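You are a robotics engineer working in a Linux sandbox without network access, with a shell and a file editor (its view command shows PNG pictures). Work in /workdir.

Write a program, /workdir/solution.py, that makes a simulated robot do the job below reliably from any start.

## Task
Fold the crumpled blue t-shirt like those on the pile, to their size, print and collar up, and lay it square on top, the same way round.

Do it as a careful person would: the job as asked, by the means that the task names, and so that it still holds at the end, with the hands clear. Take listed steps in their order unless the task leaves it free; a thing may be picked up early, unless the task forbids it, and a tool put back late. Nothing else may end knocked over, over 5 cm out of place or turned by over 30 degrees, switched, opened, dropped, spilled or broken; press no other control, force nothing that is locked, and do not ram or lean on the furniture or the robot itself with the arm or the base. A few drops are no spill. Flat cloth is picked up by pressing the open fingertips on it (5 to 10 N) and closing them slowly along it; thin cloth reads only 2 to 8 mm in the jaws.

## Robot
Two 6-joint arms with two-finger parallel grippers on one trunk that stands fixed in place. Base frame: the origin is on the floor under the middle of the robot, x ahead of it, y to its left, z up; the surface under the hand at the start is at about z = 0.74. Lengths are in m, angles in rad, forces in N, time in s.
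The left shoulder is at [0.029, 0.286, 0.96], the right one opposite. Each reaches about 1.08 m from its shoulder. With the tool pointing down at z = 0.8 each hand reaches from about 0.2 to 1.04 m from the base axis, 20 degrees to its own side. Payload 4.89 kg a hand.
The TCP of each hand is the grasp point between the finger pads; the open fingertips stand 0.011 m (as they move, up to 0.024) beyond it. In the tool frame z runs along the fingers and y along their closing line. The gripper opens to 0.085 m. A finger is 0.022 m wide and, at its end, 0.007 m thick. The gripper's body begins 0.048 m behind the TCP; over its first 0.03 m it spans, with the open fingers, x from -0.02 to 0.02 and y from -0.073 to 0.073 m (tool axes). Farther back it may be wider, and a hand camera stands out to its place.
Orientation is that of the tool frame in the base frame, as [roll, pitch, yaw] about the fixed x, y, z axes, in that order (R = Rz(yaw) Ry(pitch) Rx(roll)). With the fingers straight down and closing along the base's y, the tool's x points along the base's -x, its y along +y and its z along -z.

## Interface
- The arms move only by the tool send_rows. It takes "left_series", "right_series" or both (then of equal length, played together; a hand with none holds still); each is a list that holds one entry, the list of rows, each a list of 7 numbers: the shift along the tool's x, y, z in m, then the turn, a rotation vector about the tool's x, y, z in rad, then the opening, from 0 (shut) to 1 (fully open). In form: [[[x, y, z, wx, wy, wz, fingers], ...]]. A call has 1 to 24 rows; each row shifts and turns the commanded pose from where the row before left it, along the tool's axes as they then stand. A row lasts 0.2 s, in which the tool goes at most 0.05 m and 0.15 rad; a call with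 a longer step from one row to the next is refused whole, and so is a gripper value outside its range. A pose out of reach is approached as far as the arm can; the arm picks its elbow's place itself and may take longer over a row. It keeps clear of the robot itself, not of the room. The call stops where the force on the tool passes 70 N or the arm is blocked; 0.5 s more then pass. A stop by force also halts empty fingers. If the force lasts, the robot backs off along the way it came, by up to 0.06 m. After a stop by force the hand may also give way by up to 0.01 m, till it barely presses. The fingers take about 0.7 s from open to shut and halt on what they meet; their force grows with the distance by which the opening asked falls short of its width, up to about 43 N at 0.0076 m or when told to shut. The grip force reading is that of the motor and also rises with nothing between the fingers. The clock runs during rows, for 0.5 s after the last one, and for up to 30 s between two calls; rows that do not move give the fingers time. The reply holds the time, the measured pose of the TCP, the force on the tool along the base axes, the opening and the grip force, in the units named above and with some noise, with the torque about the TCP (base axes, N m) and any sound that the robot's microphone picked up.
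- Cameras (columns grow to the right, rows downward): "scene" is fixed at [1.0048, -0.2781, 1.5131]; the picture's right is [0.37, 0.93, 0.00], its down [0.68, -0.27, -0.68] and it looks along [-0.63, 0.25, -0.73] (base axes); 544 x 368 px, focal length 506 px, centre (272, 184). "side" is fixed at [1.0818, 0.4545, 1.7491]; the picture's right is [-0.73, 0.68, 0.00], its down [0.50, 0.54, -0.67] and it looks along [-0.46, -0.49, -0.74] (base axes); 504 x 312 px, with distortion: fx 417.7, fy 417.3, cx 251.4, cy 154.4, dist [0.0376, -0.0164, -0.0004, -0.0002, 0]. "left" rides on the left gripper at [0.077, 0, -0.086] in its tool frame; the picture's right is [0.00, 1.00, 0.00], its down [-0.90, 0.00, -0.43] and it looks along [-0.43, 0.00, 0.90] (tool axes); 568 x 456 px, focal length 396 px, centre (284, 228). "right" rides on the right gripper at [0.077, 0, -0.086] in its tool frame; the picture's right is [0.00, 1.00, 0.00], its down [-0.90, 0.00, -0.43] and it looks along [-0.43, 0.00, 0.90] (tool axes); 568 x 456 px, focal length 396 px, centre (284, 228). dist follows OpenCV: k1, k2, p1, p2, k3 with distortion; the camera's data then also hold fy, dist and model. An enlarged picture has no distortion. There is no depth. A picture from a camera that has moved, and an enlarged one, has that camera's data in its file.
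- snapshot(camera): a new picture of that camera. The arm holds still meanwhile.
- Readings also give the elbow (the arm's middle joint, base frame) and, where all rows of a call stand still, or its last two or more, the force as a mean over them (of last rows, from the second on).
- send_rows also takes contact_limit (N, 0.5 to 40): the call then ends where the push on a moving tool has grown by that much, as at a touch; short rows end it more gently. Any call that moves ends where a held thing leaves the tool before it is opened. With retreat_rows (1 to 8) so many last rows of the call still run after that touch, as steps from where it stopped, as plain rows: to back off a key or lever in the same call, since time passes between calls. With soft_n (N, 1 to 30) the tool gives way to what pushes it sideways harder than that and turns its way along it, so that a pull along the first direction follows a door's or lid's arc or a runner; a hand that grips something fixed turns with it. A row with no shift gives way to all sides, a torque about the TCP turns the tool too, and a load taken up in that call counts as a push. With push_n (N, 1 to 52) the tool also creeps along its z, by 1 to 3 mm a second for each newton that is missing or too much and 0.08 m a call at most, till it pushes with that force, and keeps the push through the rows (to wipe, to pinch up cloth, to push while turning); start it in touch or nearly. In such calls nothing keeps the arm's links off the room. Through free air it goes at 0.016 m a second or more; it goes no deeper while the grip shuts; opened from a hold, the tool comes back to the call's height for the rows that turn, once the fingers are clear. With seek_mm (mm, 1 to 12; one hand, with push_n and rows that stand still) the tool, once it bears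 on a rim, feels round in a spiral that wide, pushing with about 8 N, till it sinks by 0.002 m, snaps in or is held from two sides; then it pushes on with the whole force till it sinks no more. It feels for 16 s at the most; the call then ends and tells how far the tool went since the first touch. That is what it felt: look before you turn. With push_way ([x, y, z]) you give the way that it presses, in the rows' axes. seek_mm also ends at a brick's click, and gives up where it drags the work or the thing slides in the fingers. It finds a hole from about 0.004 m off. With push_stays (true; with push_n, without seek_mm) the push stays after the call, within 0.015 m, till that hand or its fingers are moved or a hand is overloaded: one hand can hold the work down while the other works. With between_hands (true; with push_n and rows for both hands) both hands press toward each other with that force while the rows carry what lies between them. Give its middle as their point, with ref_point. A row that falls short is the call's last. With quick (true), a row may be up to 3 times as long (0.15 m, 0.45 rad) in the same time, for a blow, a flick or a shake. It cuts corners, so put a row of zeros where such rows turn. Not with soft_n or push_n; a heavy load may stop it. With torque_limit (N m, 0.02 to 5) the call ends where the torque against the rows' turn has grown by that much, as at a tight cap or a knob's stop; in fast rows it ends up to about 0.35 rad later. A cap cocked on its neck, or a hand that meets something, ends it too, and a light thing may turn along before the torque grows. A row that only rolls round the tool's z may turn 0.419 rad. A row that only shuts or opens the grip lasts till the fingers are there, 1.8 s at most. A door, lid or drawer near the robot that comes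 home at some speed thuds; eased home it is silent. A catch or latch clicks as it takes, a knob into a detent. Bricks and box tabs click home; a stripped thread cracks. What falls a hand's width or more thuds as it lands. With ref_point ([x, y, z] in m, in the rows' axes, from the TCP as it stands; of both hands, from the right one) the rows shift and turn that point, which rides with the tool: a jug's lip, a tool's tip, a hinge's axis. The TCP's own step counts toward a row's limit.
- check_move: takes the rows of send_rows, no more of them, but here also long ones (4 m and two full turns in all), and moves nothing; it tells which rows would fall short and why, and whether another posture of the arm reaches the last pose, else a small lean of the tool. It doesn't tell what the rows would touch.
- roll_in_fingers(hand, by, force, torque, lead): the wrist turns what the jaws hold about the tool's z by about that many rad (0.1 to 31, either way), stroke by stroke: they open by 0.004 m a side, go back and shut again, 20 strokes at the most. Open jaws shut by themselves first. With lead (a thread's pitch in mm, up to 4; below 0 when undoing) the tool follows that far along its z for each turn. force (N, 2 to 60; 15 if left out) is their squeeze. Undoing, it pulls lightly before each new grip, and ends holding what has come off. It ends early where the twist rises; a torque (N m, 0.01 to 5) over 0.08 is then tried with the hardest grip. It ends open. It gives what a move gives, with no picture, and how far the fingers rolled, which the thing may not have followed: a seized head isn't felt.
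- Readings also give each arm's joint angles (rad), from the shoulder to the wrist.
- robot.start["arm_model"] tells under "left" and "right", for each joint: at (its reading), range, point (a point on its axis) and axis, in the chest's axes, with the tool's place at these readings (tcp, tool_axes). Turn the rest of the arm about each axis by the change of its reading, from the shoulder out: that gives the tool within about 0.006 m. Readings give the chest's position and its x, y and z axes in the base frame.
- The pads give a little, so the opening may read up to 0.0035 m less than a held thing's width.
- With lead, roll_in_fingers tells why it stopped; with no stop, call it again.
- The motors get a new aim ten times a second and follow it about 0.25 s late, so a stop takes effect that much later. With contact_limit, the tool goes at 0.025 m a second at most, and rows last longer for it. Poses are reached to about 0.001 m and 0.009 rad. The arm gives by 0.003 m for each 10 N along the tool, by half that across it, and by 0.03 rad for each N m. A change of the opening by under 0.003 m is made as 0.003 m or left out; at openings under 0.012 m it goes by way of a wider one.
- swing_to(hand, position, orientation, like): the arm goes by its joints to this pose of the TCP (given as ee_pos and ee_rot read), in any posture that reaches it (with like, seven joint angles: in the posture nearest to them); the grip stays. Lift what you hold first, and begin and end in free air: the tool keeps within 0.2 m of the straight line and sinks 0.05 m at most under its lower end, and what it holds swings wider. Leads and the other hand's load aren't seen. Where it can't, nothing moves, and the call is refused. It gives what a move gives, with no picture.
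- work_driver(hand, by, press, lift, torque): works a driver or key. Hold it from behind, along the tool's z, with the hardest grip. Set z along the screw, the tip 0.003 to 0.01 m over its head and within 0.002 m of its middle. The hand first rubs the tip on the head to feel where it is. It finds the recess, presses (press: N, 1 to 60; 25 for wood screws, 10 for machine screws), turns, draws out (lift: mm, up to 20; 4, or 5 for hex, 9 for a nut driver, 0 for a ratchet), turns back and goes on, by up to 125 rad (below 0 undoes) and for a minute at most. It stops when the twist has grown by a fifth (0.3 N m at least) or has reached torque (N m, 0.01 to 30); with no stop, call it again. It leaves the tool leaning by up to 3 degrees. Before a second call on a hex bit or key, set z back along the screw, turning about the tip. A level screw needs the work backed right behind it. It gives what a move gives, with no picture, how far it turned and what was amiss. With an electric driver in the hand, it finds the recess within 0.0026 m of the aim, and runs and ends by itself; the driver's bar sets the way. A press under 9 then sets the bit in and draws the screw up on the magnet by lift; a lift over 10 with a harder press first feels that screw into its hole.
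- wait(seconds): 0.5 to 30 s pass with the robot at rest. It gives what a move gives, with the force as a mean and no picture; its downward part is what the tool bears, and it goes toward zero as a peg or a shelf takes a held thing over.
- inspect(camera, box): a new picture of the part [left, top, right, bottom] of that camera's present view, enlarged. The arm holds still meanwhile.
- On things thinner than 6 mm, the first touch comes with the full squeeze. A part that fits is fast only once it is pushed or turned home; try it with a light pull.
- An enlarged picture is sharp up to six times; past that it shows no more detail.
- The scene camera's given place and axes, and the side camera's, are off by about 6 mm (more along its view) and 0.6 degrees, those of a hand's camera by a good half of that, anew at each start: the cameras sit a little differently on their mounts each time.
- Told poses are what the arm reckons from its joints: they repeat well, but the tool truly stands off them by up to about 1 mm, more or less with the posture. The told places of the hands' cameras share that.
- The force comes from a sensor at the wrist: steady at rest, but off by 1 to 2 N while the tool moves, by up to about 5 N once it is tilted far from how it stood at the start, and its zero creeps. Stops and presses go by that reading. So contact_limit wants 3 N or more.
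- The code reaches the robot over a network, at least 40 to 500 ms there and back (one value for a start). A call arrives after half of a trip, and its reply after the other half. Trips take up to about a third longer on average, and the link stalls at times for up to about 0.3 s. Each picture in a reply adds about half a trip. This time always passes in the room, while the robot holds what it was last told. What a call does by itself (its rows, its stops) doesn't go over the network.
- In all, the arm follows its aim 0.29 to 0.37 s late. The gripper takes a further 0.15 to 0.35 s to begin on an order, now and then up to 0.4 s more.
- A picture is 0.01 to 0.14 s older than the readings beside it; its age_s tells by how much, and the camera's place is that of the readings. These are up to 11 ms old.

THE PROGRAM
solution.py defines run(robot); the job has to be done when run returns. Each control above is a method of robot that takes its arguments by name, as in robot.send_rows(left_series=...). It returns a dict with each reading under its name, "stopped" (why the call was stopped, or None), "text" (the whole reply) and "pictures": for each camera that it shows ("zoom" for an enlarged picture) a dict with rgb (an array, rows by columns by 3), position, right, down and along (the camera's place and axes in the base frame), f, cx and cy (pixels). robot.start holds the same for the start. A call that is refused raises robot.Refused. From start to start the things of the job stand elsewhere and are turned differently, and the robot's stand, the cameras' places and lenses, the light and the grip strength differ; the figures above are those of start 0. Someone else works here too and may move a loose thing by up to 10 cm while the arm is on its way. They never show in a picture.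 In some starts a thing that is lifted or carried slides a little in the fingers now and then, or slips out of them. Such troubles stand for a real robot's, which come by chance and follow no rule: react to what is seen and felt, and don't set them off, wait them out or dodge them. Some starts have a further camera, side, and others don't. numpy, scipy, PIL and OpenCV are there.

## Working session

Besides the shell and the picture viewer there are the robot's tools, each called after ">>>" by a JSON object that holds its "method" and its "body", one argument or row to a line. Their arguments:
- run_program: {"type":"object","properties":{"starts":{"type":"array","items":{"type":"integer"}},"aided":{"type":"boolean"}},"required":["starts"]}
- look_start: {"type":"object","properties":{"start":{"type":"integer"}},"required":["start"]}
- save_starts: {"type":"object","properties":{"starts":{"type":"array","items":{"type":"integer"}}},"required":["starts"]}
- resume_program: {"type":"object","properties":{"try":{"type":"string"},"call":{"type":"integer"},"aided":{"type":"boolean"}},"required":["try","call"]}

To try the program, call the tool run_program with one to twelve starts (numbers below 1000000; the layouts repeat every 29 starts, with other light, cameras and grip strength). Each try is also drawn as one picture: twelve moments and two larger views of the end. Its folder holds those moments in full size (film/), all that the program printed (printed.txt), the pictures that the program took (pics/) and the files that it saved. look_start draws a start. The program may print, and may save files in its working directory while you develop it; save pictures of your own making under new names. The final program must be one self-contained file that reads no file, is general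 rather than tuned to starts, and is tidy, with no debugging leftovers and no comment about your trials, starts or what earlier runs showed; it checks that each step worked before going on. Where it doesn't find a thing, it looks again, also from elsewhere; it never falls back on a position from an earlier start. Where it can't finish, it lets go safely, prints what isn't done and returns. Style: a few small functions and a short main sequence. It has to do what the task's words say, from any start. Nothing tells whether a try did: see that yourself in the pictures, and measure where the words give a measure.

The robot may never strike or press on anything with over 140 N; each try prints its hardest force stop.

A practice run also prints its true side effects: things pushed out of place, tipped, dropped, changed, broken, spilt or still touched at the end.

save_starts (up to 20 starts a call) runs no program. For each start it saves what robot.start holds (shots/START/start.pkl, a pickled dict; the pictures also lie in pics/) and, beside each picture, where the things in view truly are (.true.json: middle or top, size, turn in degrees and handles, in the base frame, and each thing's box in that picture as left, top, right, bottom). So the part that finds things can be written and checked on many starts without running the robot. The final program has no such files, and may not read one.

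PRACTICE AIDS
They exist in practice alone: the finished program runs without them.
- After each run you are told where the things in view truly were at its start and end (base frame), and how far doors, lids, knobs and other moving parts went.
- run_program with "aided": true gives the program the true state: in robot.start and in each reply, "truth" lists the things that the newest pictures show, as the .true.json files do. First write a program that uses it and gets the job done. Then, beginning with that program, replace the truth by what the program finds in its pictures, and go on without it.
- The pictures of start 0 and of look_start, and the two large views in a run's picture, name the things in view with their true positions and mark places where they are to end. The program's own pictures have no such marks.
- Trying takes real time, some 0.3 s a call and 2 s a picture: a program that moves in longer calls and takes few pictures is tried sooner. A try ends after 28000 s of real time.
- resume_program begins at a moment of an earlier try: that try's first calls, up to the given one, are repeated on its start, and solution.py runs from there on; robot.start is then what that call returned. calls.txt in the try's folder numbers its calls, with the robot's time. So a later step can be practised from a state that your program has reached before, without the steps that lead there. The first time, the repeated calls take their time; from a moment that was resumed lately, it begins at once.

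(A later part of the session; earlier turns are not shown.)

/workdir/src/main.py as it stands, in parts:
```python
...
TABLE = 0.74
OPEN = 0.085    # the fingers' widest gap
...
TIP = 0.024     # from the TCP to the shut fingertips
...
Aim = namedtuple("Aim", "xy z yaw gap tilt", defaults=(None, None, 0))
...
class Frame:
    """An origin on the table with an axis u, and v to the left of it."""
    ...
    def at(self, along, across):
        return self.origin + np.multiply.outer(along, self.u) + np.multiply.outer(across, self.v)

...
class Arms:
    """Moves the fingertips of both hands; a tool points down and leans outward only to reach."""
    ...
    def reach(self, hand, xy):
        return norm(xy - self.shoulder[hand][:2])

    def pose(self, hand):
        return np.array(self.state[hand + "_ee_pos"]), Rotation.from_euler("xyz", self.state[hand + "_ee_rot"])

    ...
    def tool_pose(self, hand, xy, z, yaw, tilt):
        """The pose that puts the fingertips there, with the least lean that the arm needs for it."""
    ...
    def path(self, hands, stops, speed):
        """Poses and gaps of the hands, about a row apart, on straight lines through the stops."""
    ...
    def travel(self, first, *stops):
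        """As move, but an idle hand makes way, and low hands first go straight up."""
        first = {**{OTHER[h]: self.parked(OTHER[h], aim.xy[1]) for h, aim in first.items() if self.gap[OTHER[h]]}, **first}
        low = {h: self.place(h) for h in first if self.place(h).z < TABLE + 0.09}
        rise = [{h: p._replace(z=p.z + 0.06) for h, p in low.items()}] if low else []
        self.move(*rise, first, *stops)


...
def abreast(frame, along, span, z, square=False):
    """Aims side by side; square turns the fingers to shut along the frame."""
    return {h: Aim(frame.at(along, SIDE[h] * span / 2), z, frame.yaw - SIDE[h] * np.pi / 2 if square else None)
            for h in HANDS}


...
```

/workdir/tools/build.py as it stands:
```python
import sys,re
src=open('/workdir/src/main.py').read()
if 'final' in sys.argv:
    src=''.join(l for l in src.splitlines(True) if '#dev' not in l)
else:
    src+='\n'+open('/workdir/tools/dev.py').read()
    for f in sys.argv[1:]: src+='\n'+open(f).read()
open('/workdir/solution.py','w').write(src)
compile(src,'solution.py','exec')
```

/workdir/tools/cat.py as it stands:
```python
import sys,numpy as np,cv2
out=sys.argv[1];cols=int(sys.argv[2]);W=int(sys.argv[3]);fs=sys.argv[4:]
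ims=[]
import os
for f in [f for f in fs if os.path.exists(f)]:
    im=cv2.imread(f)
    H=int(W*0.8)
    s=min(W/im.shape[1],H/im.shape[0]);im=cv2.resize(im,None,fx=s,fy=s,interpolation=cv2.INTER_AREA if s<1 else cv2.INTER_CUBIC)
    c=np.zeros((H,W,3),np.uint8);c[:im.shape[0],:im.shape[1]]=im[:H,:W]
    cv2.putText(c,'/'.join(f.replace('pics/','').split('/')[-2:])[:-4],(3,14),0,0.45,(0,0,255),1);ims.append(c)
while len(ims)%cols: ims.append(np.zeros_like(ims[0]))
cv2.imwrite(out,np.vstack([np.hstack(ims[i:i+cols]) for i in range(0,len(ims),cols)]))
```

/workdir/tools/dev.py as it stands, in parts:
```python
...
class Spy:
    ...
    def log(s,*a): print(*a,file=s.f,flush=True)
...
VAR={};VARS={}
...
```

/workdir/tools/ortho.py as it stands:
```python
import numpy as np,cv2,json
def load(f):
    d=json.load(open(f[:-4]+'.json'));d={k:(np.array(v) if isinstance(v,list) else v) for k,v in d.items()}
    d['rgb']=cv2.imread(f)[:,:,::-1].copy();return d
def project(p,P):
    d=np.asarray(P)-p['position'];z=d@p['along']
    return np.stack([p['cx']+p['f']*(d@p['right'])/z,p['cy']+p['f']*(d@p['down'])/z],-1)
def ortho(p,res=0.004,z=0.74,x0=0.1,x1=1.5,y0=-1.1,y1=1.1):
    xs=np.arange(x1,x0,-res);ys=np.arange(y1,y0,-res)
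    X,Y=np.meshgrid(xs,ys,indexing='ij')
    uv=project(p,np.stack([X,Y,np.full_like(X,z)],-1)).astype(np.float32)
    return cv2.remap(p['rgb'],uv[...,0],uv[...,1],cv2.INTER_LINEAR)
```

View /workdir/view/s.png

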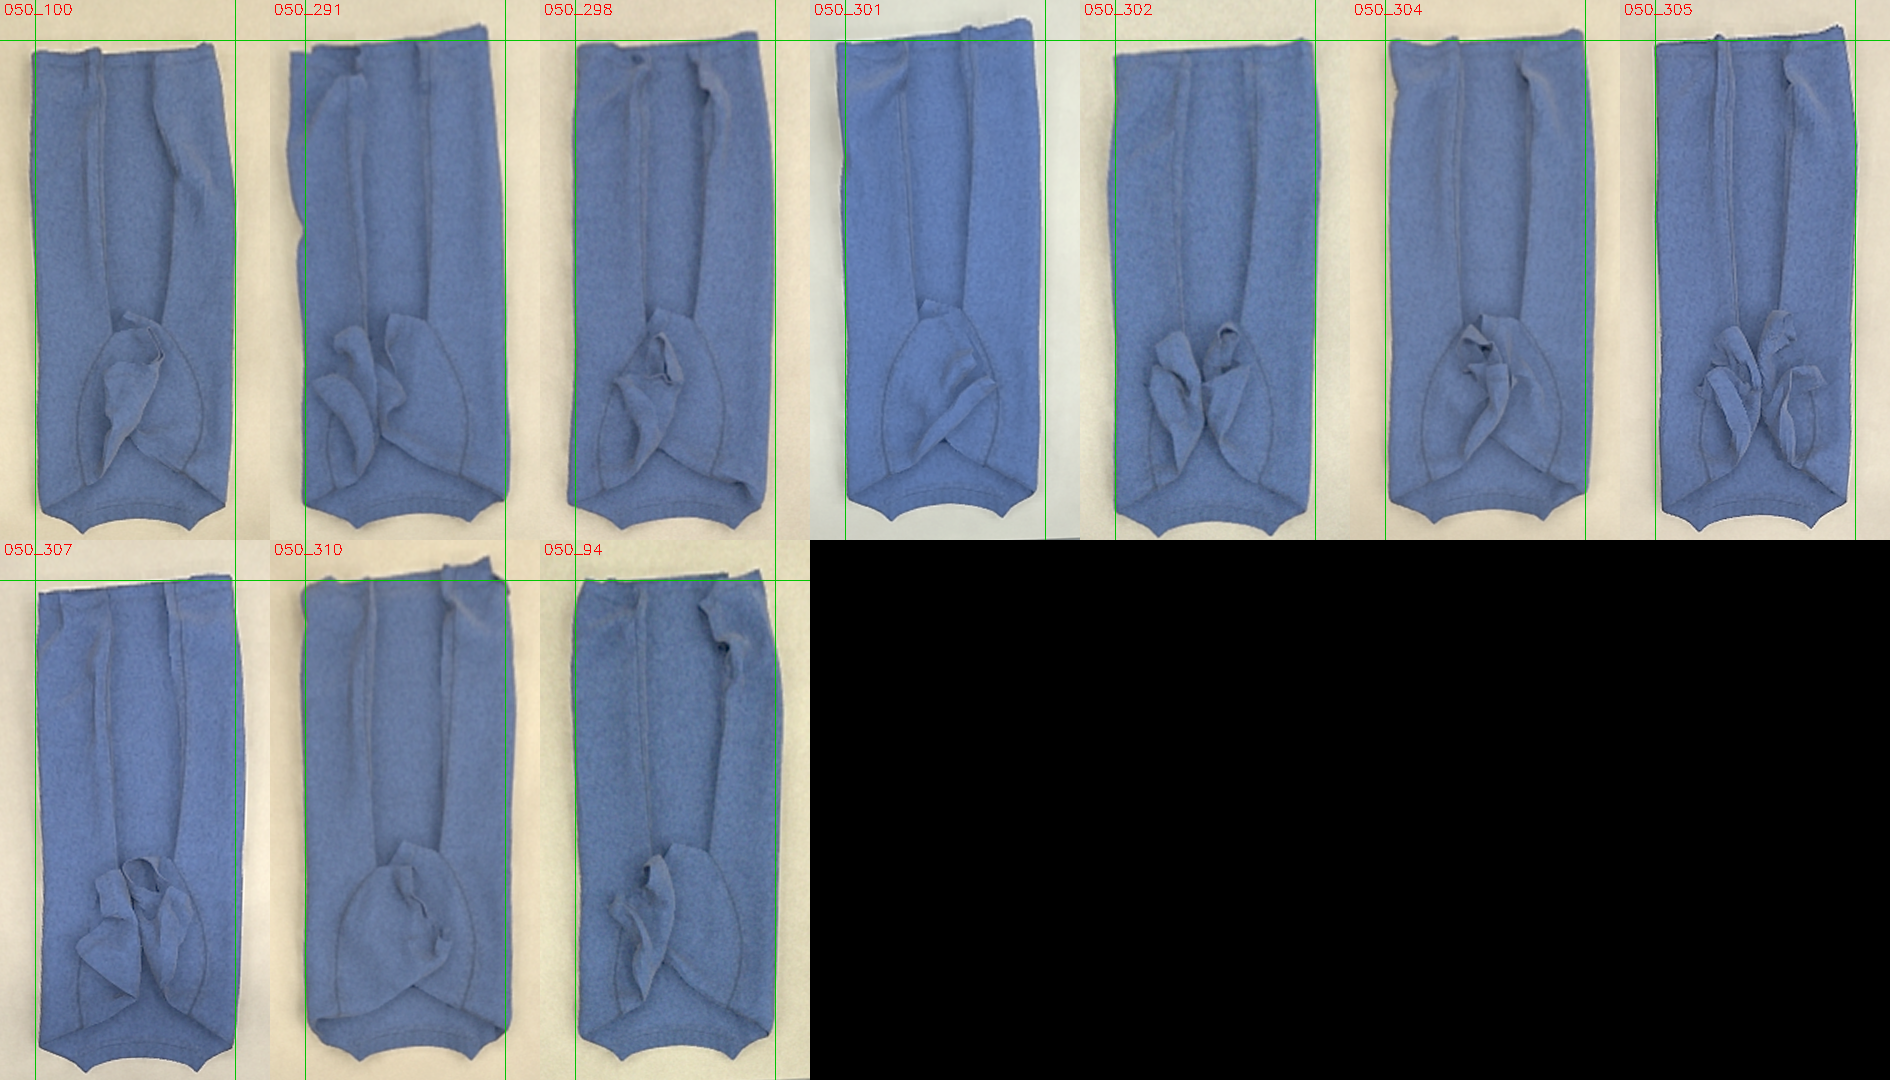

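View /workdir/view/a.png

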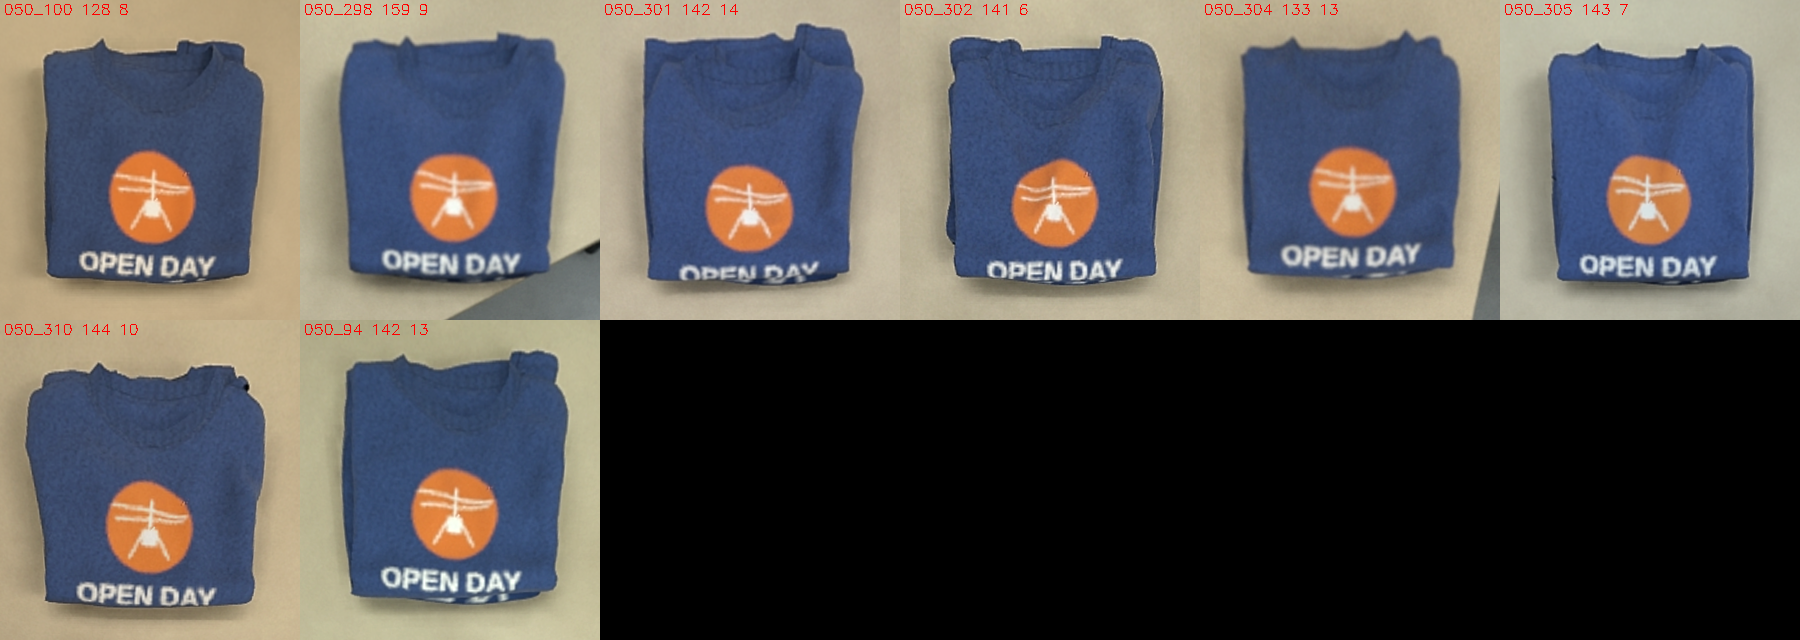

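```bash
cd /workdir; sed -n '/^#103 /,$p' runs/050_start307/log.txt | cut -c1-330; grep '>> pile' runs/050_start307/log.txt; echo; grep -l 'layout 2867' runs/*/log.txt; for f in $(grep -l 'layout 2867' runs/*/log.txt); do grep -h '>> \(pile\|stand\|slid\|SETB\)' $f | tr '\n' '|'; echo; done; grep -h '>> stand' runs/03[5-9]*/log.txt runs/04*/log.txt runs/05*/log.txt | sort | uniq -c; sed -n '/^#3[5-9] /,/^#40 /p' runs/050_start283/log.txt | cut -c1-300 | head -20
```

```text
#103 t=None real=2/2379 snapshot  {'camera': 'right'}  
      note taken
>> body 0.201 0.232 -1.473 -0.564
>> packet 0.239 0.201 0.207 0.942
>> neat [0.0, 0.0, 0.001, -0.002] 0.919 0.889 51.32 [-0.041, -0.001]
>> stand [0.1, -0.0]
#104 t=234.6 real=6/2385 send_rows [20]   L [0.4499, 0.3502, 1.0743] F[0.0, -0.1, -0.2] gap 0.0285 0.0 | R [0.2837, -0.5631, 0.7969] F[0.0, 0.1, -0.1] gap 0.0847 0.2
      note right hand out of reach, approached as far as the arm can: row 20 (row 20: the arm would meet the robot's body; short by 0.036 m and 0.0 rad)
>> SETBACK Short('the right hand fell short')
#105 t=237.6 real=3/2388 send_rows [10]   R [0.4502, -0.5785, 1.0735] F[-0.7, 0.7, -0.6] gap 0.0847 0.0
#106 t=239.7 real=2/2391 send_rows [6]   L [0.4508, 0.5477, 1.0738] F[0.2, 0.0, 0.0] gap 0.0285 0.0
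#107 t=241.0 real=1/2392 send_rows [2]   R [0.4504, -0.58, 1.0736] F[-0.4, 0.3, -0.7] gap 0.0847 0.1
#108 t=242.2 real=1/2393 send_rows [2]   L [0.45, 0.5479, 1.0737] F[-0.1, -0.1, 0.0] gap 0.0285 0.0
>> pile [0.433, -0.492] 26.565 0.237 0.208 0.778 [-0.035, 0.007]
>> pile [0.435, -0.489] 26.565 0.238 0.208 0.779 [-0.035, 0.007]

runs/050_start307/log.txt
>> pile [0.433, -0.492] 26.565 0.237 0.208 0.778 [-0.035, 0.007]|>> pile [0.435, -0.489] 26.565 0.238 0.208 0.779 [-0.035, 0.007]|>> stand [0.1, -0.0]|>> SETBACK Short('the right hand fell short')|
      1 >> stand [-0.0, 0.04]
      1 >> stand [-0.01, 0.06]
      1 >> stand [-0.01, 0.0]
      1 >> stand [-0.01, 0.13]
      1 >> stand [-0.06, -0.0]
      1 >> stand [-0.07, -0.0]
      2 >> stand [-0.07, 0.0]
      1 >> stand [-0.08, 0.01]
      1 >> stand [-0.08, 0.0]
      2 >> stand [-0.09, -0.0]
      1 >> stand [-0.09, 0.07]
      2 >> stand [-0.1, 0.08]
      1 >> stand [-0.13, 0.08]
      1 >> stand [-0.15, 0.06]
      2 >> stand [-0.16, 0.04]
      1 >> stand [-0.16, 0.05]
      2 >> stand [-0.16, 0.06]
      1 >> stand [-0.17, 0.05]
      2 >> stand [-0.19, -0.0]
      1 >> stand [-0.19, 0.01]
      2 >> stand [-0.19, 0.0]
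      1 >> stand [-0.2, -0.0]
     44 >> stand [0.0, 0.0]
      1 >> stand [0.01, 0.0]
      1 >> stand [0.1, -0.0]
#35 t=84.7 real=26/974 send_rows [3]   L [0.3172, -0.1435, 0.7815] F[0.1, -0.8, 0.5] gap 0.0281 0.1 | R [0.7337, -0.5617, 0.7806] F[-0.6, 0.6, -0.3] gap 0.0275 0.0
#36 t=88.5 real=6/980 send_rows [15]   L [0.4508, 0.3482, 1.0761] F[0.3, 0.4, -0.8] gap 0.0281 0.1 | R [0.5542, -0.3253, 1.2953] F[-0.2, 0.2, -0.1] gap 0.0853 0.1
#37 t=None real=2/983 snapshot  {'camera': 'right'}  
      note taken
>> slant 0.372 -0.05 0.011
#38 t=93.6 real=6/989 send_rows [16]   L [0.333, -0.1888, 0.8236] F[0.2, 0.1, 0.7] gap 0.042 0.1 | R [0.8435, -0.2202, 0.8469] F[-0.2, -0.5, -0.1] gap 0.0423 0.1
      note right hand out of reach, approached as far as the arm can: row 14 (row 14: the arm would meet the other arm; short by 0.029 m and 0.052 rad)
>> SETBACK Short('the left hand fell short')
#39 t=98.0 real=5/994 send_rows [18]   R [0.4495, -0.5808, 1.0732] F[-0.1, 0.3, -0.4] gap 0.0423 0.1
#40 t=103.2 real=6/1000 send_rows [22]   L [0.4482, 0.5795, 1.0763] F[-0.2, -0.2, 0.1] gap 0.042 0.0
```

```bash
cd /workdir; python tools/cat.py view/a.png 6 310 runs/050_start51/d0[3-9]*.png runs/050_start51/d1[0-3]*.png runs/050_start283/d0[3-4]*.png runs/050_start291/d*strip.png runs/050_start291/d*packet.png runs/050_start291/d*flat.png runs/050_start307/d*pile.png
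```

```text
(no output)
```

View /workdir/view/a.png

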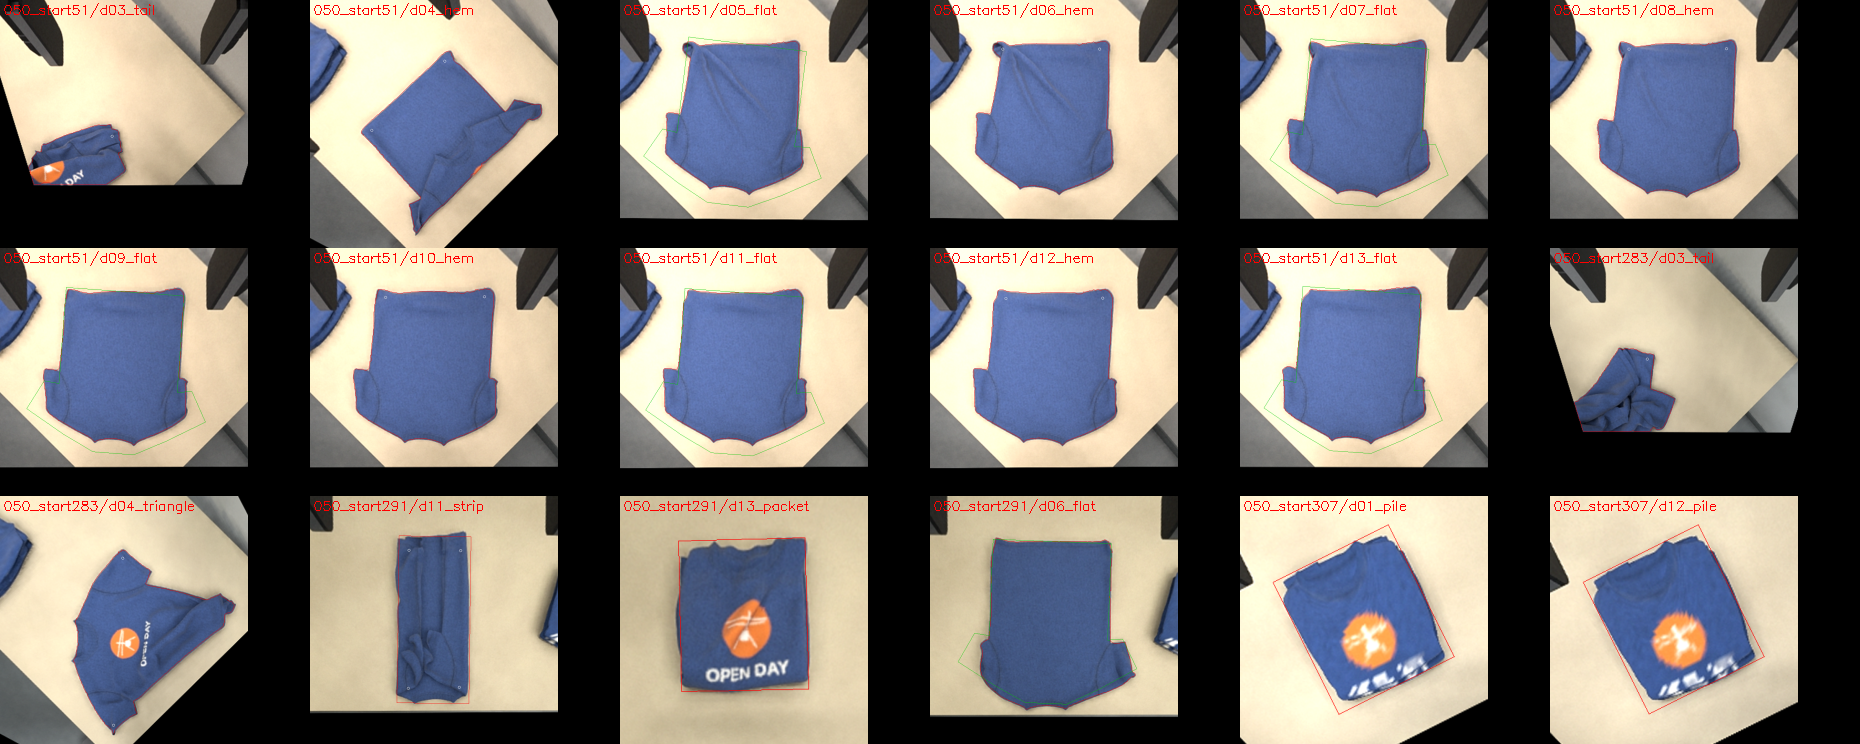

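```bash
cd /workdir; for d in runs/03[2-9]_* runs/04[4-6]_* runs/050_*; do s=${d#*start}; echo "$((s%29)) ${d#runs/} $(grep -h '>> pile' $d/log.txt | head -1 | cut -c9-32) $(grep -h '>> \(stand\|SETB\)\|would meet' $d/log.txt | cut -c1-150 | sed 's/>> //; s/ *note//; s/out of reach, approached as far as the arm can//; s/SETBACK//' | tr '\n' '|' | cut -c1-190)"; done | sort -n -s -k1,1 | awk '$1==17||$1==19||$1==27||$1==9||$1==13||$1==12||$1==21||$1==20||$1==3||$1==10||$1==28||$1==23'; ls tools/plan.py; cat tools/t28.py | head -40
```

```text
3 032_start32 [0.666, -0.182] 24.723 0  right hand : row 3 (row 3: the arm would meet the other arm; short by 0.006 m and 0.0 rad)| right hand : row 1 (row 1: the arm would meet the other arm; short by 0.027 m and 0.0 rad)| the l
3 035_start61 [0.67, -0.181] 24.436 0.  the shirt lies too near the pile| the hem does not show|
3 038_start90 [0.671, -0.183] 25.097 0 stand [0.0, 0.0]|
3 044_start148 [0.674, -0.179] 26.565 0 stand [0.0, 0.0]| Setback('the shirt does not lie square on the pile')| Setback('the shirt does not lie flat')|stand [0.0, 0.0]|
3 045_start119 [0.674, -0.184] 26.565 0 stand [0.0, 0.0]|
9 033_start38 [0.718, -0.49] 26.565 0. stand [0.0, 0.03]|
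9 036_start67 [0.718, -0.493] 25.956 0  the cloth slipped out of the left hand| stopped in row 10 (left hand): the arm was blocked; the commanded pose is now the measured one| right hand : row 10 (row 10: the arm would meet the o
9 044_start154 [0.719, -0.485] 25.566 0  Setback('the shirt is not folded neatly')|stand [-0.0, 0.04]|
10 033_start39 [0.666, -0.284] 28.439 0 stand [0.0, 0.0]|
10 036_start68 [0.668, -0.287] 27.938 0 stand [0.0, 0.0]|
10 044_start155 [0.667, -0.288] 27.54 0.  Setback('the shirt is not folded neatly')| Setback('the shirt does not hang loose')| Setback('the shirt lies face up')|stand [0.0, 0.0]|
12 033_start41 [0.535, -0.305] 9.694 0. stand [0.0, 0.0]|
12 036_start70 [0.538, -0.308] 9.884 0. stand [0.0, 0.0]|
12 044_start157 [0.534, -0.311] 9.462 0.  Setback('the sides are not folded straight')| Setback('the sides are not folded straight')| Setback('the sides are not folded straight')| Setback('the shirt does not lie flat')| Setback('th
12 045_start99 [0.54, -0.312] 8.438 0.2 stand [0.0, 0.0]| Setback('the shirt does not lie square on the pile')| Setback('the shirt is not folded neatly')| Missed('the fingers missed the cloth')| Setback('the shirt lies face up')|
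12 050_start302 [0.542, -0.309] 9.694 0. stand [0.0, 0.0]|
13 033_start42 [0.537, -0.415] -17.895  stand [0.0, 0.0]|
13 036_start71 [0.544, -0.422] -18.435  stand [0.0, 0.0]| the shirt does not lie square on the pile| the shirt lies face up|stand [0.0, 0.0]| the shirt does not lie square on the pile|
13 045_start100 [0.543, -0.421] -18.435   Setback('the sides are not folded straight')| Setback('the shirt lies face up')| Setback('the shirt does not lie flat')| Setback('the shirt does not lie flat')|
13 050_start100 [0.543, -0.421] -18.435  stand [0.0, 0.0]|
17 033_start46 [0.431, -0.489] 25.84 0. stand [0.0, 0.0]| left hand : row 12 (row 12: the arm would meet the other arm; short by 0.016 m and 0.0 rad)| the left hand fell short| the hem does not show|
17 034_start46  
17 035_start75 [0.436, -0.484] 26.137 0  the fingers missed the cloth| the hem does not show|
17 050_start307 [0.433, -0.492] 26.565 0 stand [0.1, -0.0]| right hand : row 20 (row 20: the arm would meet the robot's body; short by 0.036 m and 0.0 ra| Short('the right hand fell short')|
19 036_start77 [0.577, -0.633] -11.908   the cloth slipped out of the right hand| stopped in row 9 (left hand): the arm was blocked (forearm on something outside); the commanded pose is now the measured one| stopped in row 9 (left
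20 033_start49 [0.65, -0.284] -2.987 0. stand [0.0, 0.0]|
20 037_start78 [0.649, -0.279] -0.0 0.2 stand [0.0, 0.0]|
20 050_start310 [0.647, -0.282] -0.0 0.2 stand [0.0, 0.0]|
21 033_start50 [0.433, -0.345] -0.0 0.2 stand [0.0, 0.0]|
21 037_start79 [0.441, -0.347] -0.0 0.2 stand [0.0, 0.0]|
23 033_start52 [0.735, -0.415] 9.462 0. stand [-0.02, 0.03]|
23 037_start81 [0.735, -0.424] 9.595 0. stand [-0.01, 0.06]|
27 037_start85 [0.682, -0.608] 18.202 0 stand [-0.01, 0.13]|
28 035_start57 [0.609, -0.213] 9.462 0.  stopped in row 13 (left hand): the held thing left the tool; the commanded pose is now the measured one| the hem does not show|
28 037_start86 [0.602, -0.214] 8.479 0. stand [0.0, 0.0]|
tools/plan.py
import sys;A=sys.argv[1:]
exec(open('tools/t23.py').read().split("if __name__")[0])
rows=[]
for d in sorted(sum((glob.glob(f'runs/{b}_*') for b in A),[])):
    pics=sorted(p for p in glob.glob(d+'/pics/*.png') if not os.path.basename(p).startswith('000'))
    k=-1;cur=None
    for l in open(d+'/log.txt'):
        if re.match(r'#\d+ .* snapshot',l): k+=1
        if l.startswith('>> strip'):
            view=see(load(pics[k]));o=[x for x in outlines(view.cloth)[:2] if np.ptp(x[:,0])>0.4][0]
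            strip,length,width=body_frame(o,box(o,np.array([1,0]))[0],-0.18,0.08)
            al,ac=strip.local(o)
            m=(al>0.13)&(al<0.21);hem=(ac[m&(ac>0)].mean()+ac[m&(ac<0)].mean())/2
            collar=Frame(neck(o,strip),strip.u)
            picks={h: rim(o, collar.at(0.06, SIDE[h] * 0.074), -strip.u, 0.032) for h in HANDS}
            da=strip.local(picks['left'].xy)[0]-strip.local(picks['right'].xy)[0]
            hs=al[(abs(ac-0.07)<0.015)&(al>0)].max()-al[(abs(ac+0.07)<0.015)&(al>0)].max()
            cur=dict(name=d[5:],hem=hem,neck=strip.local(collar.origin)[1],da=da,hs=hs);g=None
        if cur and l.startswith('>> gaps') and not g: g=eval(l[8:]);cur['gl'],cur['gr']=g
        if 'SETBACK' in l: cur=None
        if cur and l.startswith('>> neat'):
            t=l.split('] ',1)[1].split();cur.update(fill=float(t[0]),round=float(t[1]),area=float(t[2]),lv=float(t[4][:-1]));rows.append(cur);cur=None
K=['hem','neck','da','hs','gl','gr','fill','round','area','lv']
X=np.array([[r[k] for k in K] for r in rows]);np.set_printoptions(precision=2,suppress=True,linewidth=150)
print(K);print(np.corrcoef(X.T));print(X.mean(0)*1000,X.std(0)*1000)
for r in sorted(rows,key=lambda r:r['da']): print(r['name'],*['%s %.3f'%(k,r[k]) for k in ('da','hs','neck','hem','round','fill')],r['area'])grep: runs/034_start46/log.txt: No such file or directory
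grep: runs/034_start46/log.txt: No such file or directory
```

```bash
cd /workdir; python - <<'E'
import glob,re,os
T={}
for d in sorted(glob.glob('runs/*')):
    b,s=d[5:].split('_start');b=int(b);s=int(s)
    if b<33 or not os.path.exists(d+'/log.txt') or b in (34,39,40,41,42,43,47,48,49): continue
    p=open(d+'/printed.txt').read();L=open(d+'/log.txt').read()
    n=L.count('SETBACK')
    T.setdefault(s%29,[]).append(f"{b}:{s}{'X' if 'not done' in p else 'ok'}{'('+str(n)+')' if n else ''}")
for k in range(29): print(k,*T.get(k,[]))
E
grep '>> \(pile\|site\|SETB\)\|STOP\|note' runs/036_start77/log.txt | grep -v taken | cut -c1-260 | head -20; cat tools/plan.py | head -30; cat tools/tables.py | head -20
```

```text
0 35:58ok(1) 37:87ok
1 35:59X(2) 37:88X(3) 38:117ok(1) 38:146X(3) 45:175ok 50:291X(1)
2 35:60ok 37:89ok 44:147ok(1)
3 35:61X(2) 38:90ok 44:148ok(2) 45:119ok
4 35:62ok 44:149ok(3) 45:91ok
5 35:63X(2) 38:92ok 44:150ok(1)
6 35:64X(2) 38:93ok 44:151ok(2) 45:122ok 46:180ok
7 36:65ok(2) 44:152X(5) 45:94ok 50:94ok
8 36:66X(3) 38:124X(3) 38:95ok 44:153ok(2) 45:182ok 50:298ok
9 33:38ok 36:67X(3) 44:154ok(1)
10 33:39ok 36:68ok 44:155ok(3)
11 36:69ok(2) 44:156ok(3) 45:98ok(1) 50:301ok
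12 33:41ok 36:70ok 44:157X(5) 45:99X(4) 50:302ok
13 33:42ok 36:71X(3) 45:100X(4) 50:100ok
14 33:43ok(1) 36:72X(3) 38:101X(3) 38:130ok 44:159ok(3) 45:188ok 50:304ok
15 33:44X(2) 36:73ok(1) 38:102X(3) 50:305ok
16 33:45ok 36:74X(3)
17 33:46X(2) 35:75X(2) 50:307X(1)
18 33:47ok 36:76ok(1) 45:105ok
19 36:77X(3)
20 33:49ok 37:78ok 50:310ok
21 33:50ok 37:79ok
22 37:80X(3) 38:109X(3) 38:138X(3) 45:51X(4) 46:167ok 46:196X(1) 46:225ok 46:254X(1) 50:283X(1) 50:51X(1)
23 33:52ok 37:81ok
24 35:53ok 37:82ok
25 35:54X(2) 37:83ok
26 35:55ok 37:84ok 46:113ok
27 37:85ok
28 35:57X(2) 37:86ok
>> pile [0.577, -0.633] -11.908 0.24 0.208 0.777 [-0.035, 0.008]
>> site [0.61, 0.0] -0.0 0.85 0.06199999898672104
>> SETBACK the cloth slipped out of the right hand
#21 t=43.1 real=26/221 send_rows [22]  STOP:stopped in row 12 (right hand): the held thing left the tool; the commanded pose is now the measured one L [0.6075, 0.001, 1.3011] F[0.0, -0.3, -0.4] gap 0.0028 21.4 | R [0.4512, -0.5807, 1.0756] F[0.9, 0.2, -0.1] ga
      note stopped in row 12 (right hand): the held thing left the tool; the commanded pose is now the measured one
>> pile [0.576, -0.633] -11.995 0.238 0.207 0.78 [-0.034, 0.008]
>> site [0.61, 0.0] -0.0 0.85 0.06199999898672104
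#49 t=100.3 real=17/488 send_rows [10]  STOP:stopped in row 9 (left hand): the arm was blocked (forearm on something outside); the commanded pose is now the measured one L [0.4714, 0.5953, 1.0695] F[0.1, -0.2, -0.5] gap 0.04 0.0 | R [0.5568, 0.0414, 1.2561] F[
      note the left forearm leant on something, up to 43 N / stops so far: 1 / stopped in row 9 (left hand): the arm was blocked (forearm on something outside); the commanded pose is now the measured one
>> SETBACK stopped in row 9 (left hand): the arm was blocked (forearm on something outside); the commanded pose is now the measured one
      note stops so far: 1
      note stops so far: 1
      note stops so far: 1
      note stops so far: 1
      note stops so far: 1
      note stops so far: 1
      note stops so far: 1
      note stops so far: 1
      note stops so far: 1
      note stops so far: 1
import pickle,numpy as np,cv2
T=pickle.load(open('tools/tables.pkl','rb'))
T[22]['box']=np.array([[0.18,-0.15],[0.18+0.99,-0.15+0.99],[0.18+0.99+0.495,-0.15+0.495],[0.18+0.495,-0.15-0.495]],np.float32)
B={'L':np.array([0.06,0.42]),'R':np.array([0.06,-0.42])}
half=[(-0.23,0.06),(-0.19,0.15),(-0.13,0.26),(-0.045,0.215),(-0.05,0.172),(0.08,0.172),(0.23,0.172)]
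out=np.array(half+[(a,-b) for a,b in half]+[(-0.23,0),(0.23,0),(0,0)])
for s,t in T.items():
    x,y,th=[g.ravel() for g in np.meshgrid(np.arange(0.4,1.1,0.01),np.arange(-0.5,0.7,0.01),np.radians(np.arange(-180,180,10)),indexing='ij')]
    u=np.c_[np.cos(th),np.sin(th)];v=np.c_[-u[:,1],u[:,0]];c=np.c_[x,y]
    P=lambda a,b:c+a*u+b*v
    ok=np.ones(len(x),bool);box=t['box'];ctr=box.mean(0)
    pu=np.array([np.cos(t['yaw']),np.sin(t['yaw'])]);pv=np.array([-pu[1],pu[0]])
    for a,b in out:
        p=P(a,b)
        for i in range(4):
            e=box[(i+1)%4]-box[i];n=np.array([-e[1],e[0]])/np.linalg.norm(e);n*=np.sign((ctr-box[i])@n)
            ok&=(p-box[i])@n>0.025
        d=p-t['pile'];ok&=np.hypot(np.maximum(abs(d@pu)-0.122,0),np.maximum(abs(d@pv)-0.11,0))>0.045
    c,u,v,th=c[ok],u[ok],v[ok],th[ok]
    rho=lambda h,p:np.linalg.norm(P(*p)-B[h],axis=1)
    def pair(a,b):
        f=lambda h,ps:np.max([rho(h,p) for p in ps],0)
        return np.minimum(np.maximum(f('L',a),f('R',b)),np.maximum(f('R',a),f('L',b)))
    cost=np.max([pair([(0.21,k*0.155),(0.21,k*0.06)],[(-0.11,k*0.235),(-0.11,-k*0.02)]) for k in(1,-1)]+[pair([(0.21,0.085),(-0.2,0.085)],[(0.21,-0.085),(-0.2,-0.085)])],0)
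    r=[]
    for sel in (abs(th)<0.01,abs(th)<np.radians(46),abs(th)<np.radians(91),abs(th)>3.13,abs(th)>np.radians(134),abs(th)>np.radians(89)):
        i=np.where(sel,cost,9).argmin(); r.append('%.2f@%4d(%.2f,%5.2f)'%(cost[i],round(np.degrees(th[i])),*c[i]))
    print('%2d'%s,' '.join(r))
import sys,glob,pickle,json;sys.path.insert(0,'tools')
from ortho import *
res=0.004
X,Y=np.meshgrid(np.arange(0.1,1.4,res),np.arange(-1.1,1.1,res),indexing='ij')
out={}
for s in range(29):
    d=glob.glob(f'runs/01[56]_start{s}') or glob.glob(f'runs/005_start{s}')
    m=np.zeros(X.shape,bool)
    for f in sorted(glob.glob(d[0]+'/pics/*.png')):
        if '000_' in f: continue
        p=load(f);a=cv2.GaussianBlur(p['rgb'].astype(np.float32),(0,0),1)+4
        w=np.log(a[...,0]/a[...,2]); lit=a.max(2)>50
        ref=np.percentile(w[lit],85)
        t=((abs(w-ref)<0.11)&lit).astype(np.uint8)
        t=cv2.morphologyEx(t,cv2.MORPH_OPEN,np.ones((9,9)))
        n,l,st,_=cv2.connectedComponentsWithStats(t);t=(l==1+st[1:,4].argmax()).astype(np.uint8)
        uv=project(p,np.stack([X,Y,0.74+0*X],-1)).astype(np.float32)
        m|=cv2.remap(t,uv[...,0],uv[...,1],0)>0
    pts=np.c_[X[m],Y[m]].astype(np.float32)
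    r=cv2.minAreaRect(pts);box=cv2.boxPoints(r)
```

```bash
cd /workdir; grep -B6 -A3 'would meet' runs/033_start46/log.txt | cut -c1-260 | head -30; tail -32 runs/034_start46/solution.py | cut -c1-200; cat runs/034_start46/printed.txt | head -60 | cut -c1-200
```

```text
#105 t=209.9 real=7/908 send_rows [18]   L [0.5883, 0.0916, 0.778] F[0.1, 0.2, 0.0] gap 0.0525 0.1 | R [0.5928, -0.079, 0.7775] F[0.2, 0.5, 0.4] gap 0.0525 0.0
#106 t=212.0 real=22/929 send_rows [7] {'push_n': 7}  L [0.6185, 0.0908, 0.7714] F[-1.6, -2.0, 10.5] gap 0.008 32.9 | R [0.6223, -0.0779, 0.7728] F[-2.5, 0.3, 8.3] gap 0.0061 32.8
>> gaps [8.0, 6.1]
#107 t=217.6 real=90/1020 send_rows [24]   L [0.5649, -0.2401, 1.0583] F[0.4, -0.3, 0.3] gap 0.0077 32.9 | R [0.6247, -0.3966, 1.0628] F[0.1, 0.3, -0.4] gap 0.0051 32.7
#108 t=219.5 real=21/1041 send_rows [6]   L [0.5151, -0.347, 1.0598] F[0.1, -0.1, 0.4] gap 0.0077 32.3 | R [0.5961, -0.5031, 1.063] F[-0.9, 0.9, -0.3] gap 0.0051 33.1
#109 t=222.6 real=26/1067 send_rows [15]   L [0.3637, -0.4271, 0.8992] F[0.2, -0.3, 0.2] gap 0.0077 32.5 | R [0.4299, -0.585, 0.8872] F[0.4, 0.6, -0.3] gap 0.0051 32.8
      note left hand out of reach, approached as far as the arm can: row 12 (row 12: the arm would meet the other arm; short by 0.016 m and 0.0 rad)
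#110 t=224.2 real=13/1080 send_rows [1]   R [0.4299, -0.5849, 0.8872] F[0.6, 0.3, -0.2] gap 0.04 0.0
#111 t=226.4 real=18/1098 send_rows [7]   L [0.3948, -0.3597, 1.1667] F[-0.4, -0.1, 0.0] gap 0.0077 32.9
#112 t=231.9 real=33/1131 send_rows [24]   L [0.5915, -0.0014, 1.1005] F[0.3, 0.6, 0.2] gap 0.007 33.2 | R [0.4501, -0.5803, 1.0733] F[-0.1, -0.1, 0.0] gap 0.04 0.0
        for h in hands: arms.robot.snapshot(camera=h)
def cams(arms):
    if VAR.get('snap'):
        for c in ('scene','side'):
            if c in arms.robot.start['pictures']: arms.robot.snapshot(camera=c)

def run(robot):
    arms=Arms(robot)
    def check(stop):
        rows={}
        for h,a in stop.items():
            p,r=arms.pose(h); q,s=arms.tool_pose(h,a.xy,a.z,a.yaw,a.tilt)
            rows[h+'_series']=[[[float(v) for v in [*r.inv().apply(q-p),*(r.inv()*s).as_rotvec(),0.0]]]]
        try: return robot.check_move(**rows)['text']
        except robot.Refused as e: return 'REFUSED '+str(e)
    f=open('check.txt','w')
    pile=Frame((0.6,-0.3),np.array([1.,0]))
    arms.travel(abreast(pile,0,0.165,0.95,True))
    for yaw in (-28,0,15,28):
        for x in (0.42,0.48,0.56,0.66):
            for y in (-0.62,-0.55,-0.48,-0.41,-0.34,-0.25):
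                pile=Frame((x,y),np.array([np.cos(np.radians(yaw)),np.sin(np.radians(yaw))]))
                print('lay',yaw,x,y,check(abreast(pile,-0.1,0.165,0.805,True)).replace('\n',' / ')[:400],file=f,flush=True)
    site=Frame((0.5,0.1),np.array([1.,0]))
    arms.travel(abreast(site,0,0.156,0.95,True))
    for x in (0.30,0.33,0.36,0.39):
        for y in (-0.1,0.0,0.1,0.2,0.3):
            site=Frame((x,y),np.array([1.,0]))
            stop={h:a._replace(tilt=SIDE[h]*TILT*sg) for h,a in abreast(site,0,0.156,0.75,True).items()} if (sg:=1) else 0
            if arms.tool_pose('left',stop['left'].xy,0.75,stop['left'].yaw,stop['left'].tilt)[1].apply([0,0,1])[0]<0:
                stop={h:a._replace(tilt=-a.tilt) for h,a in stop.items()}
            print('near',x,y,check(stop).replace('\n',' / ')[:400],file=f,flush=True)
```

View /workdir/runs/050_start307/film.png

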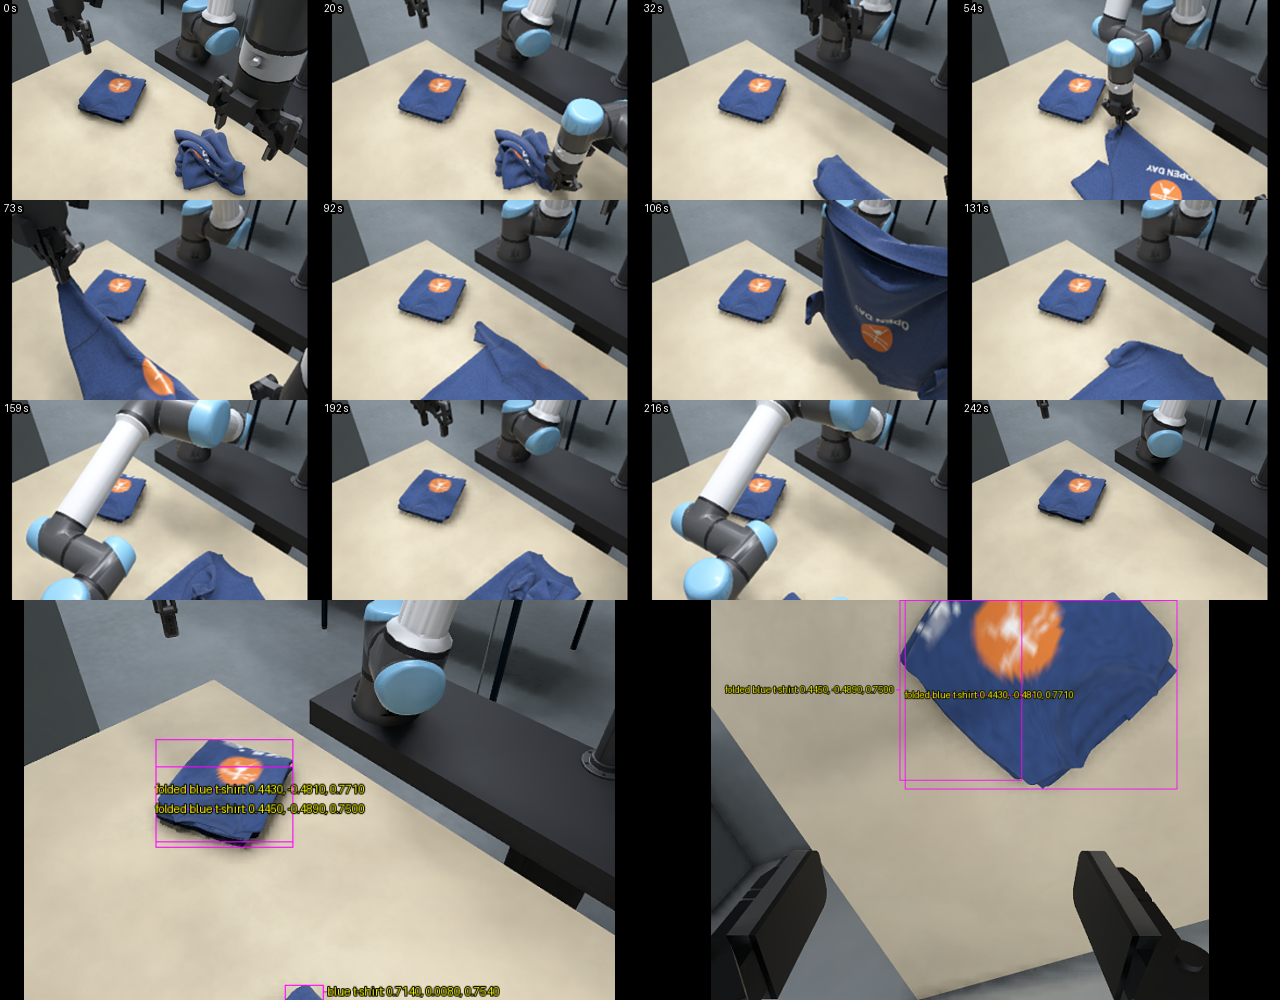

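```bash
cd /workdir; cat > src/c1.py <<'E'
VAR.update(snap=0)
def run(robot):
    arms=Arms(robot);f=open('check.txt','w')
    def check(poses):
        rows={}
        for h,(q,s) in poses.items():
            p,r=arms.pose(h)
            rows[h+'_series']=[[[float(v) for v in [*r.inv().apply(q-p),*(r.inv()*s).as_rotvec(),1.0]]]]
        try: return robot.check_move(**rows)['text'].replace('\n',' / ')[:230]
        except robot.Refused as e: return 'REFUSED '+str(e)
    print(arms.shoulder,file=f)
    pile=Frame((0.434,-0.49),np.array([np.cos(0.46),np.sin(0.46)]))
    arms.travel({'right':Aim(pile.at(-0.14,0),TABLE+0.16,0.46,OPEN)})
    for clear in (0.05,0.035,0.025,0.015):
        for side in (0,-0.015,-0.03):
            for lean in (0,0.1,0.2):
                xy=pile.at(-0.119-clear,side)
                turn=Rotation.from_rotvec([*(lean*pile.v),0])*Rotation.from_euler('xyz',[0,np.pi,0.46])
                q=np.array([*xy,TABLE-0.004])-turn.apply([0,0,TIP])
                print(clear,side,lean,round(arms.reach('right',xy),3),np.round(turn.apply([0,0,1]),2),check({'right':(q,turn)}),file=f,flush=True)
    for deg in (-60,-30,0,30,60):
        for r in (0.26,0.28,0.30,0.32):
            xy=arms.shoulder['right'][:2]+r*np.array([np.cos(np.radians(deg)),np.sin(np.radians(deg))])
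            print('polar',deg,r,check({'right':arms.tool_pose('right',xy,TABLE-0.004,0.46,0)}),file=f,flush=True)
    arms.travel(abreast(pile,0.2,0.16,1.0,True))
    for du in (0.04,0.06,0.08,0.1,0.12):
        print('lay',du,check({h:arms.tool_pose(h,a.xy,a.z,a.yaw,0) for h,a in abreast(pile,du-0.092,0.157,0.806,True).items()}),file=f,flush=True)
E
python tools/build.py src/c1.py
```

```text
(no output)
```

>>> {"method": "run_program", "body": {
  "starts": [17]
}}

```text
start 17: the program ran to its end; ended at 12 s after 63 calls; force stops 0; side effects: none; picture: runs/051_start17/film.png
truly, at the start (base frame, m): blue t-shirt middle [0.419, -0.06, 0.766], its own corners (two of the hem, then the upper outer ends) [[0.361, -0.075, 0.746], [0.393, -0.032, 0.742], [0.424, -0.094, 0.741], [0.437, 0.085, 0.747]], the middle of its top edge [0.464, -0.027, 0.742], 20% lying open; folded blue t-shirt middle [0.443, -0.481, 0.771], turned -63.0 degrees; folded blue t-shirt middle [0.446, -0.488, 0.75], turned -65.0 degrees
truly, at the end (base frame, m): blue t-shirt middle [0.419, -0.06, 0.766], its own corners (two of the hem, then the upper outer ends) [[0.361, -0.075, 0.746], [0.393, -0.032, 0.742], [0.424, -0.094, 0.741], [0.437, 0.085, 0.747]], the middle of its top edge [0.464, -0.027, 0.742], 20% lying open; folded blue t-shirt middle [0.443, -0.481, 0.771], turned -63.0 degrees; folded blue t-shirt middle [0.446, -0.488, 0.75], turned -65.0 degrees
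```

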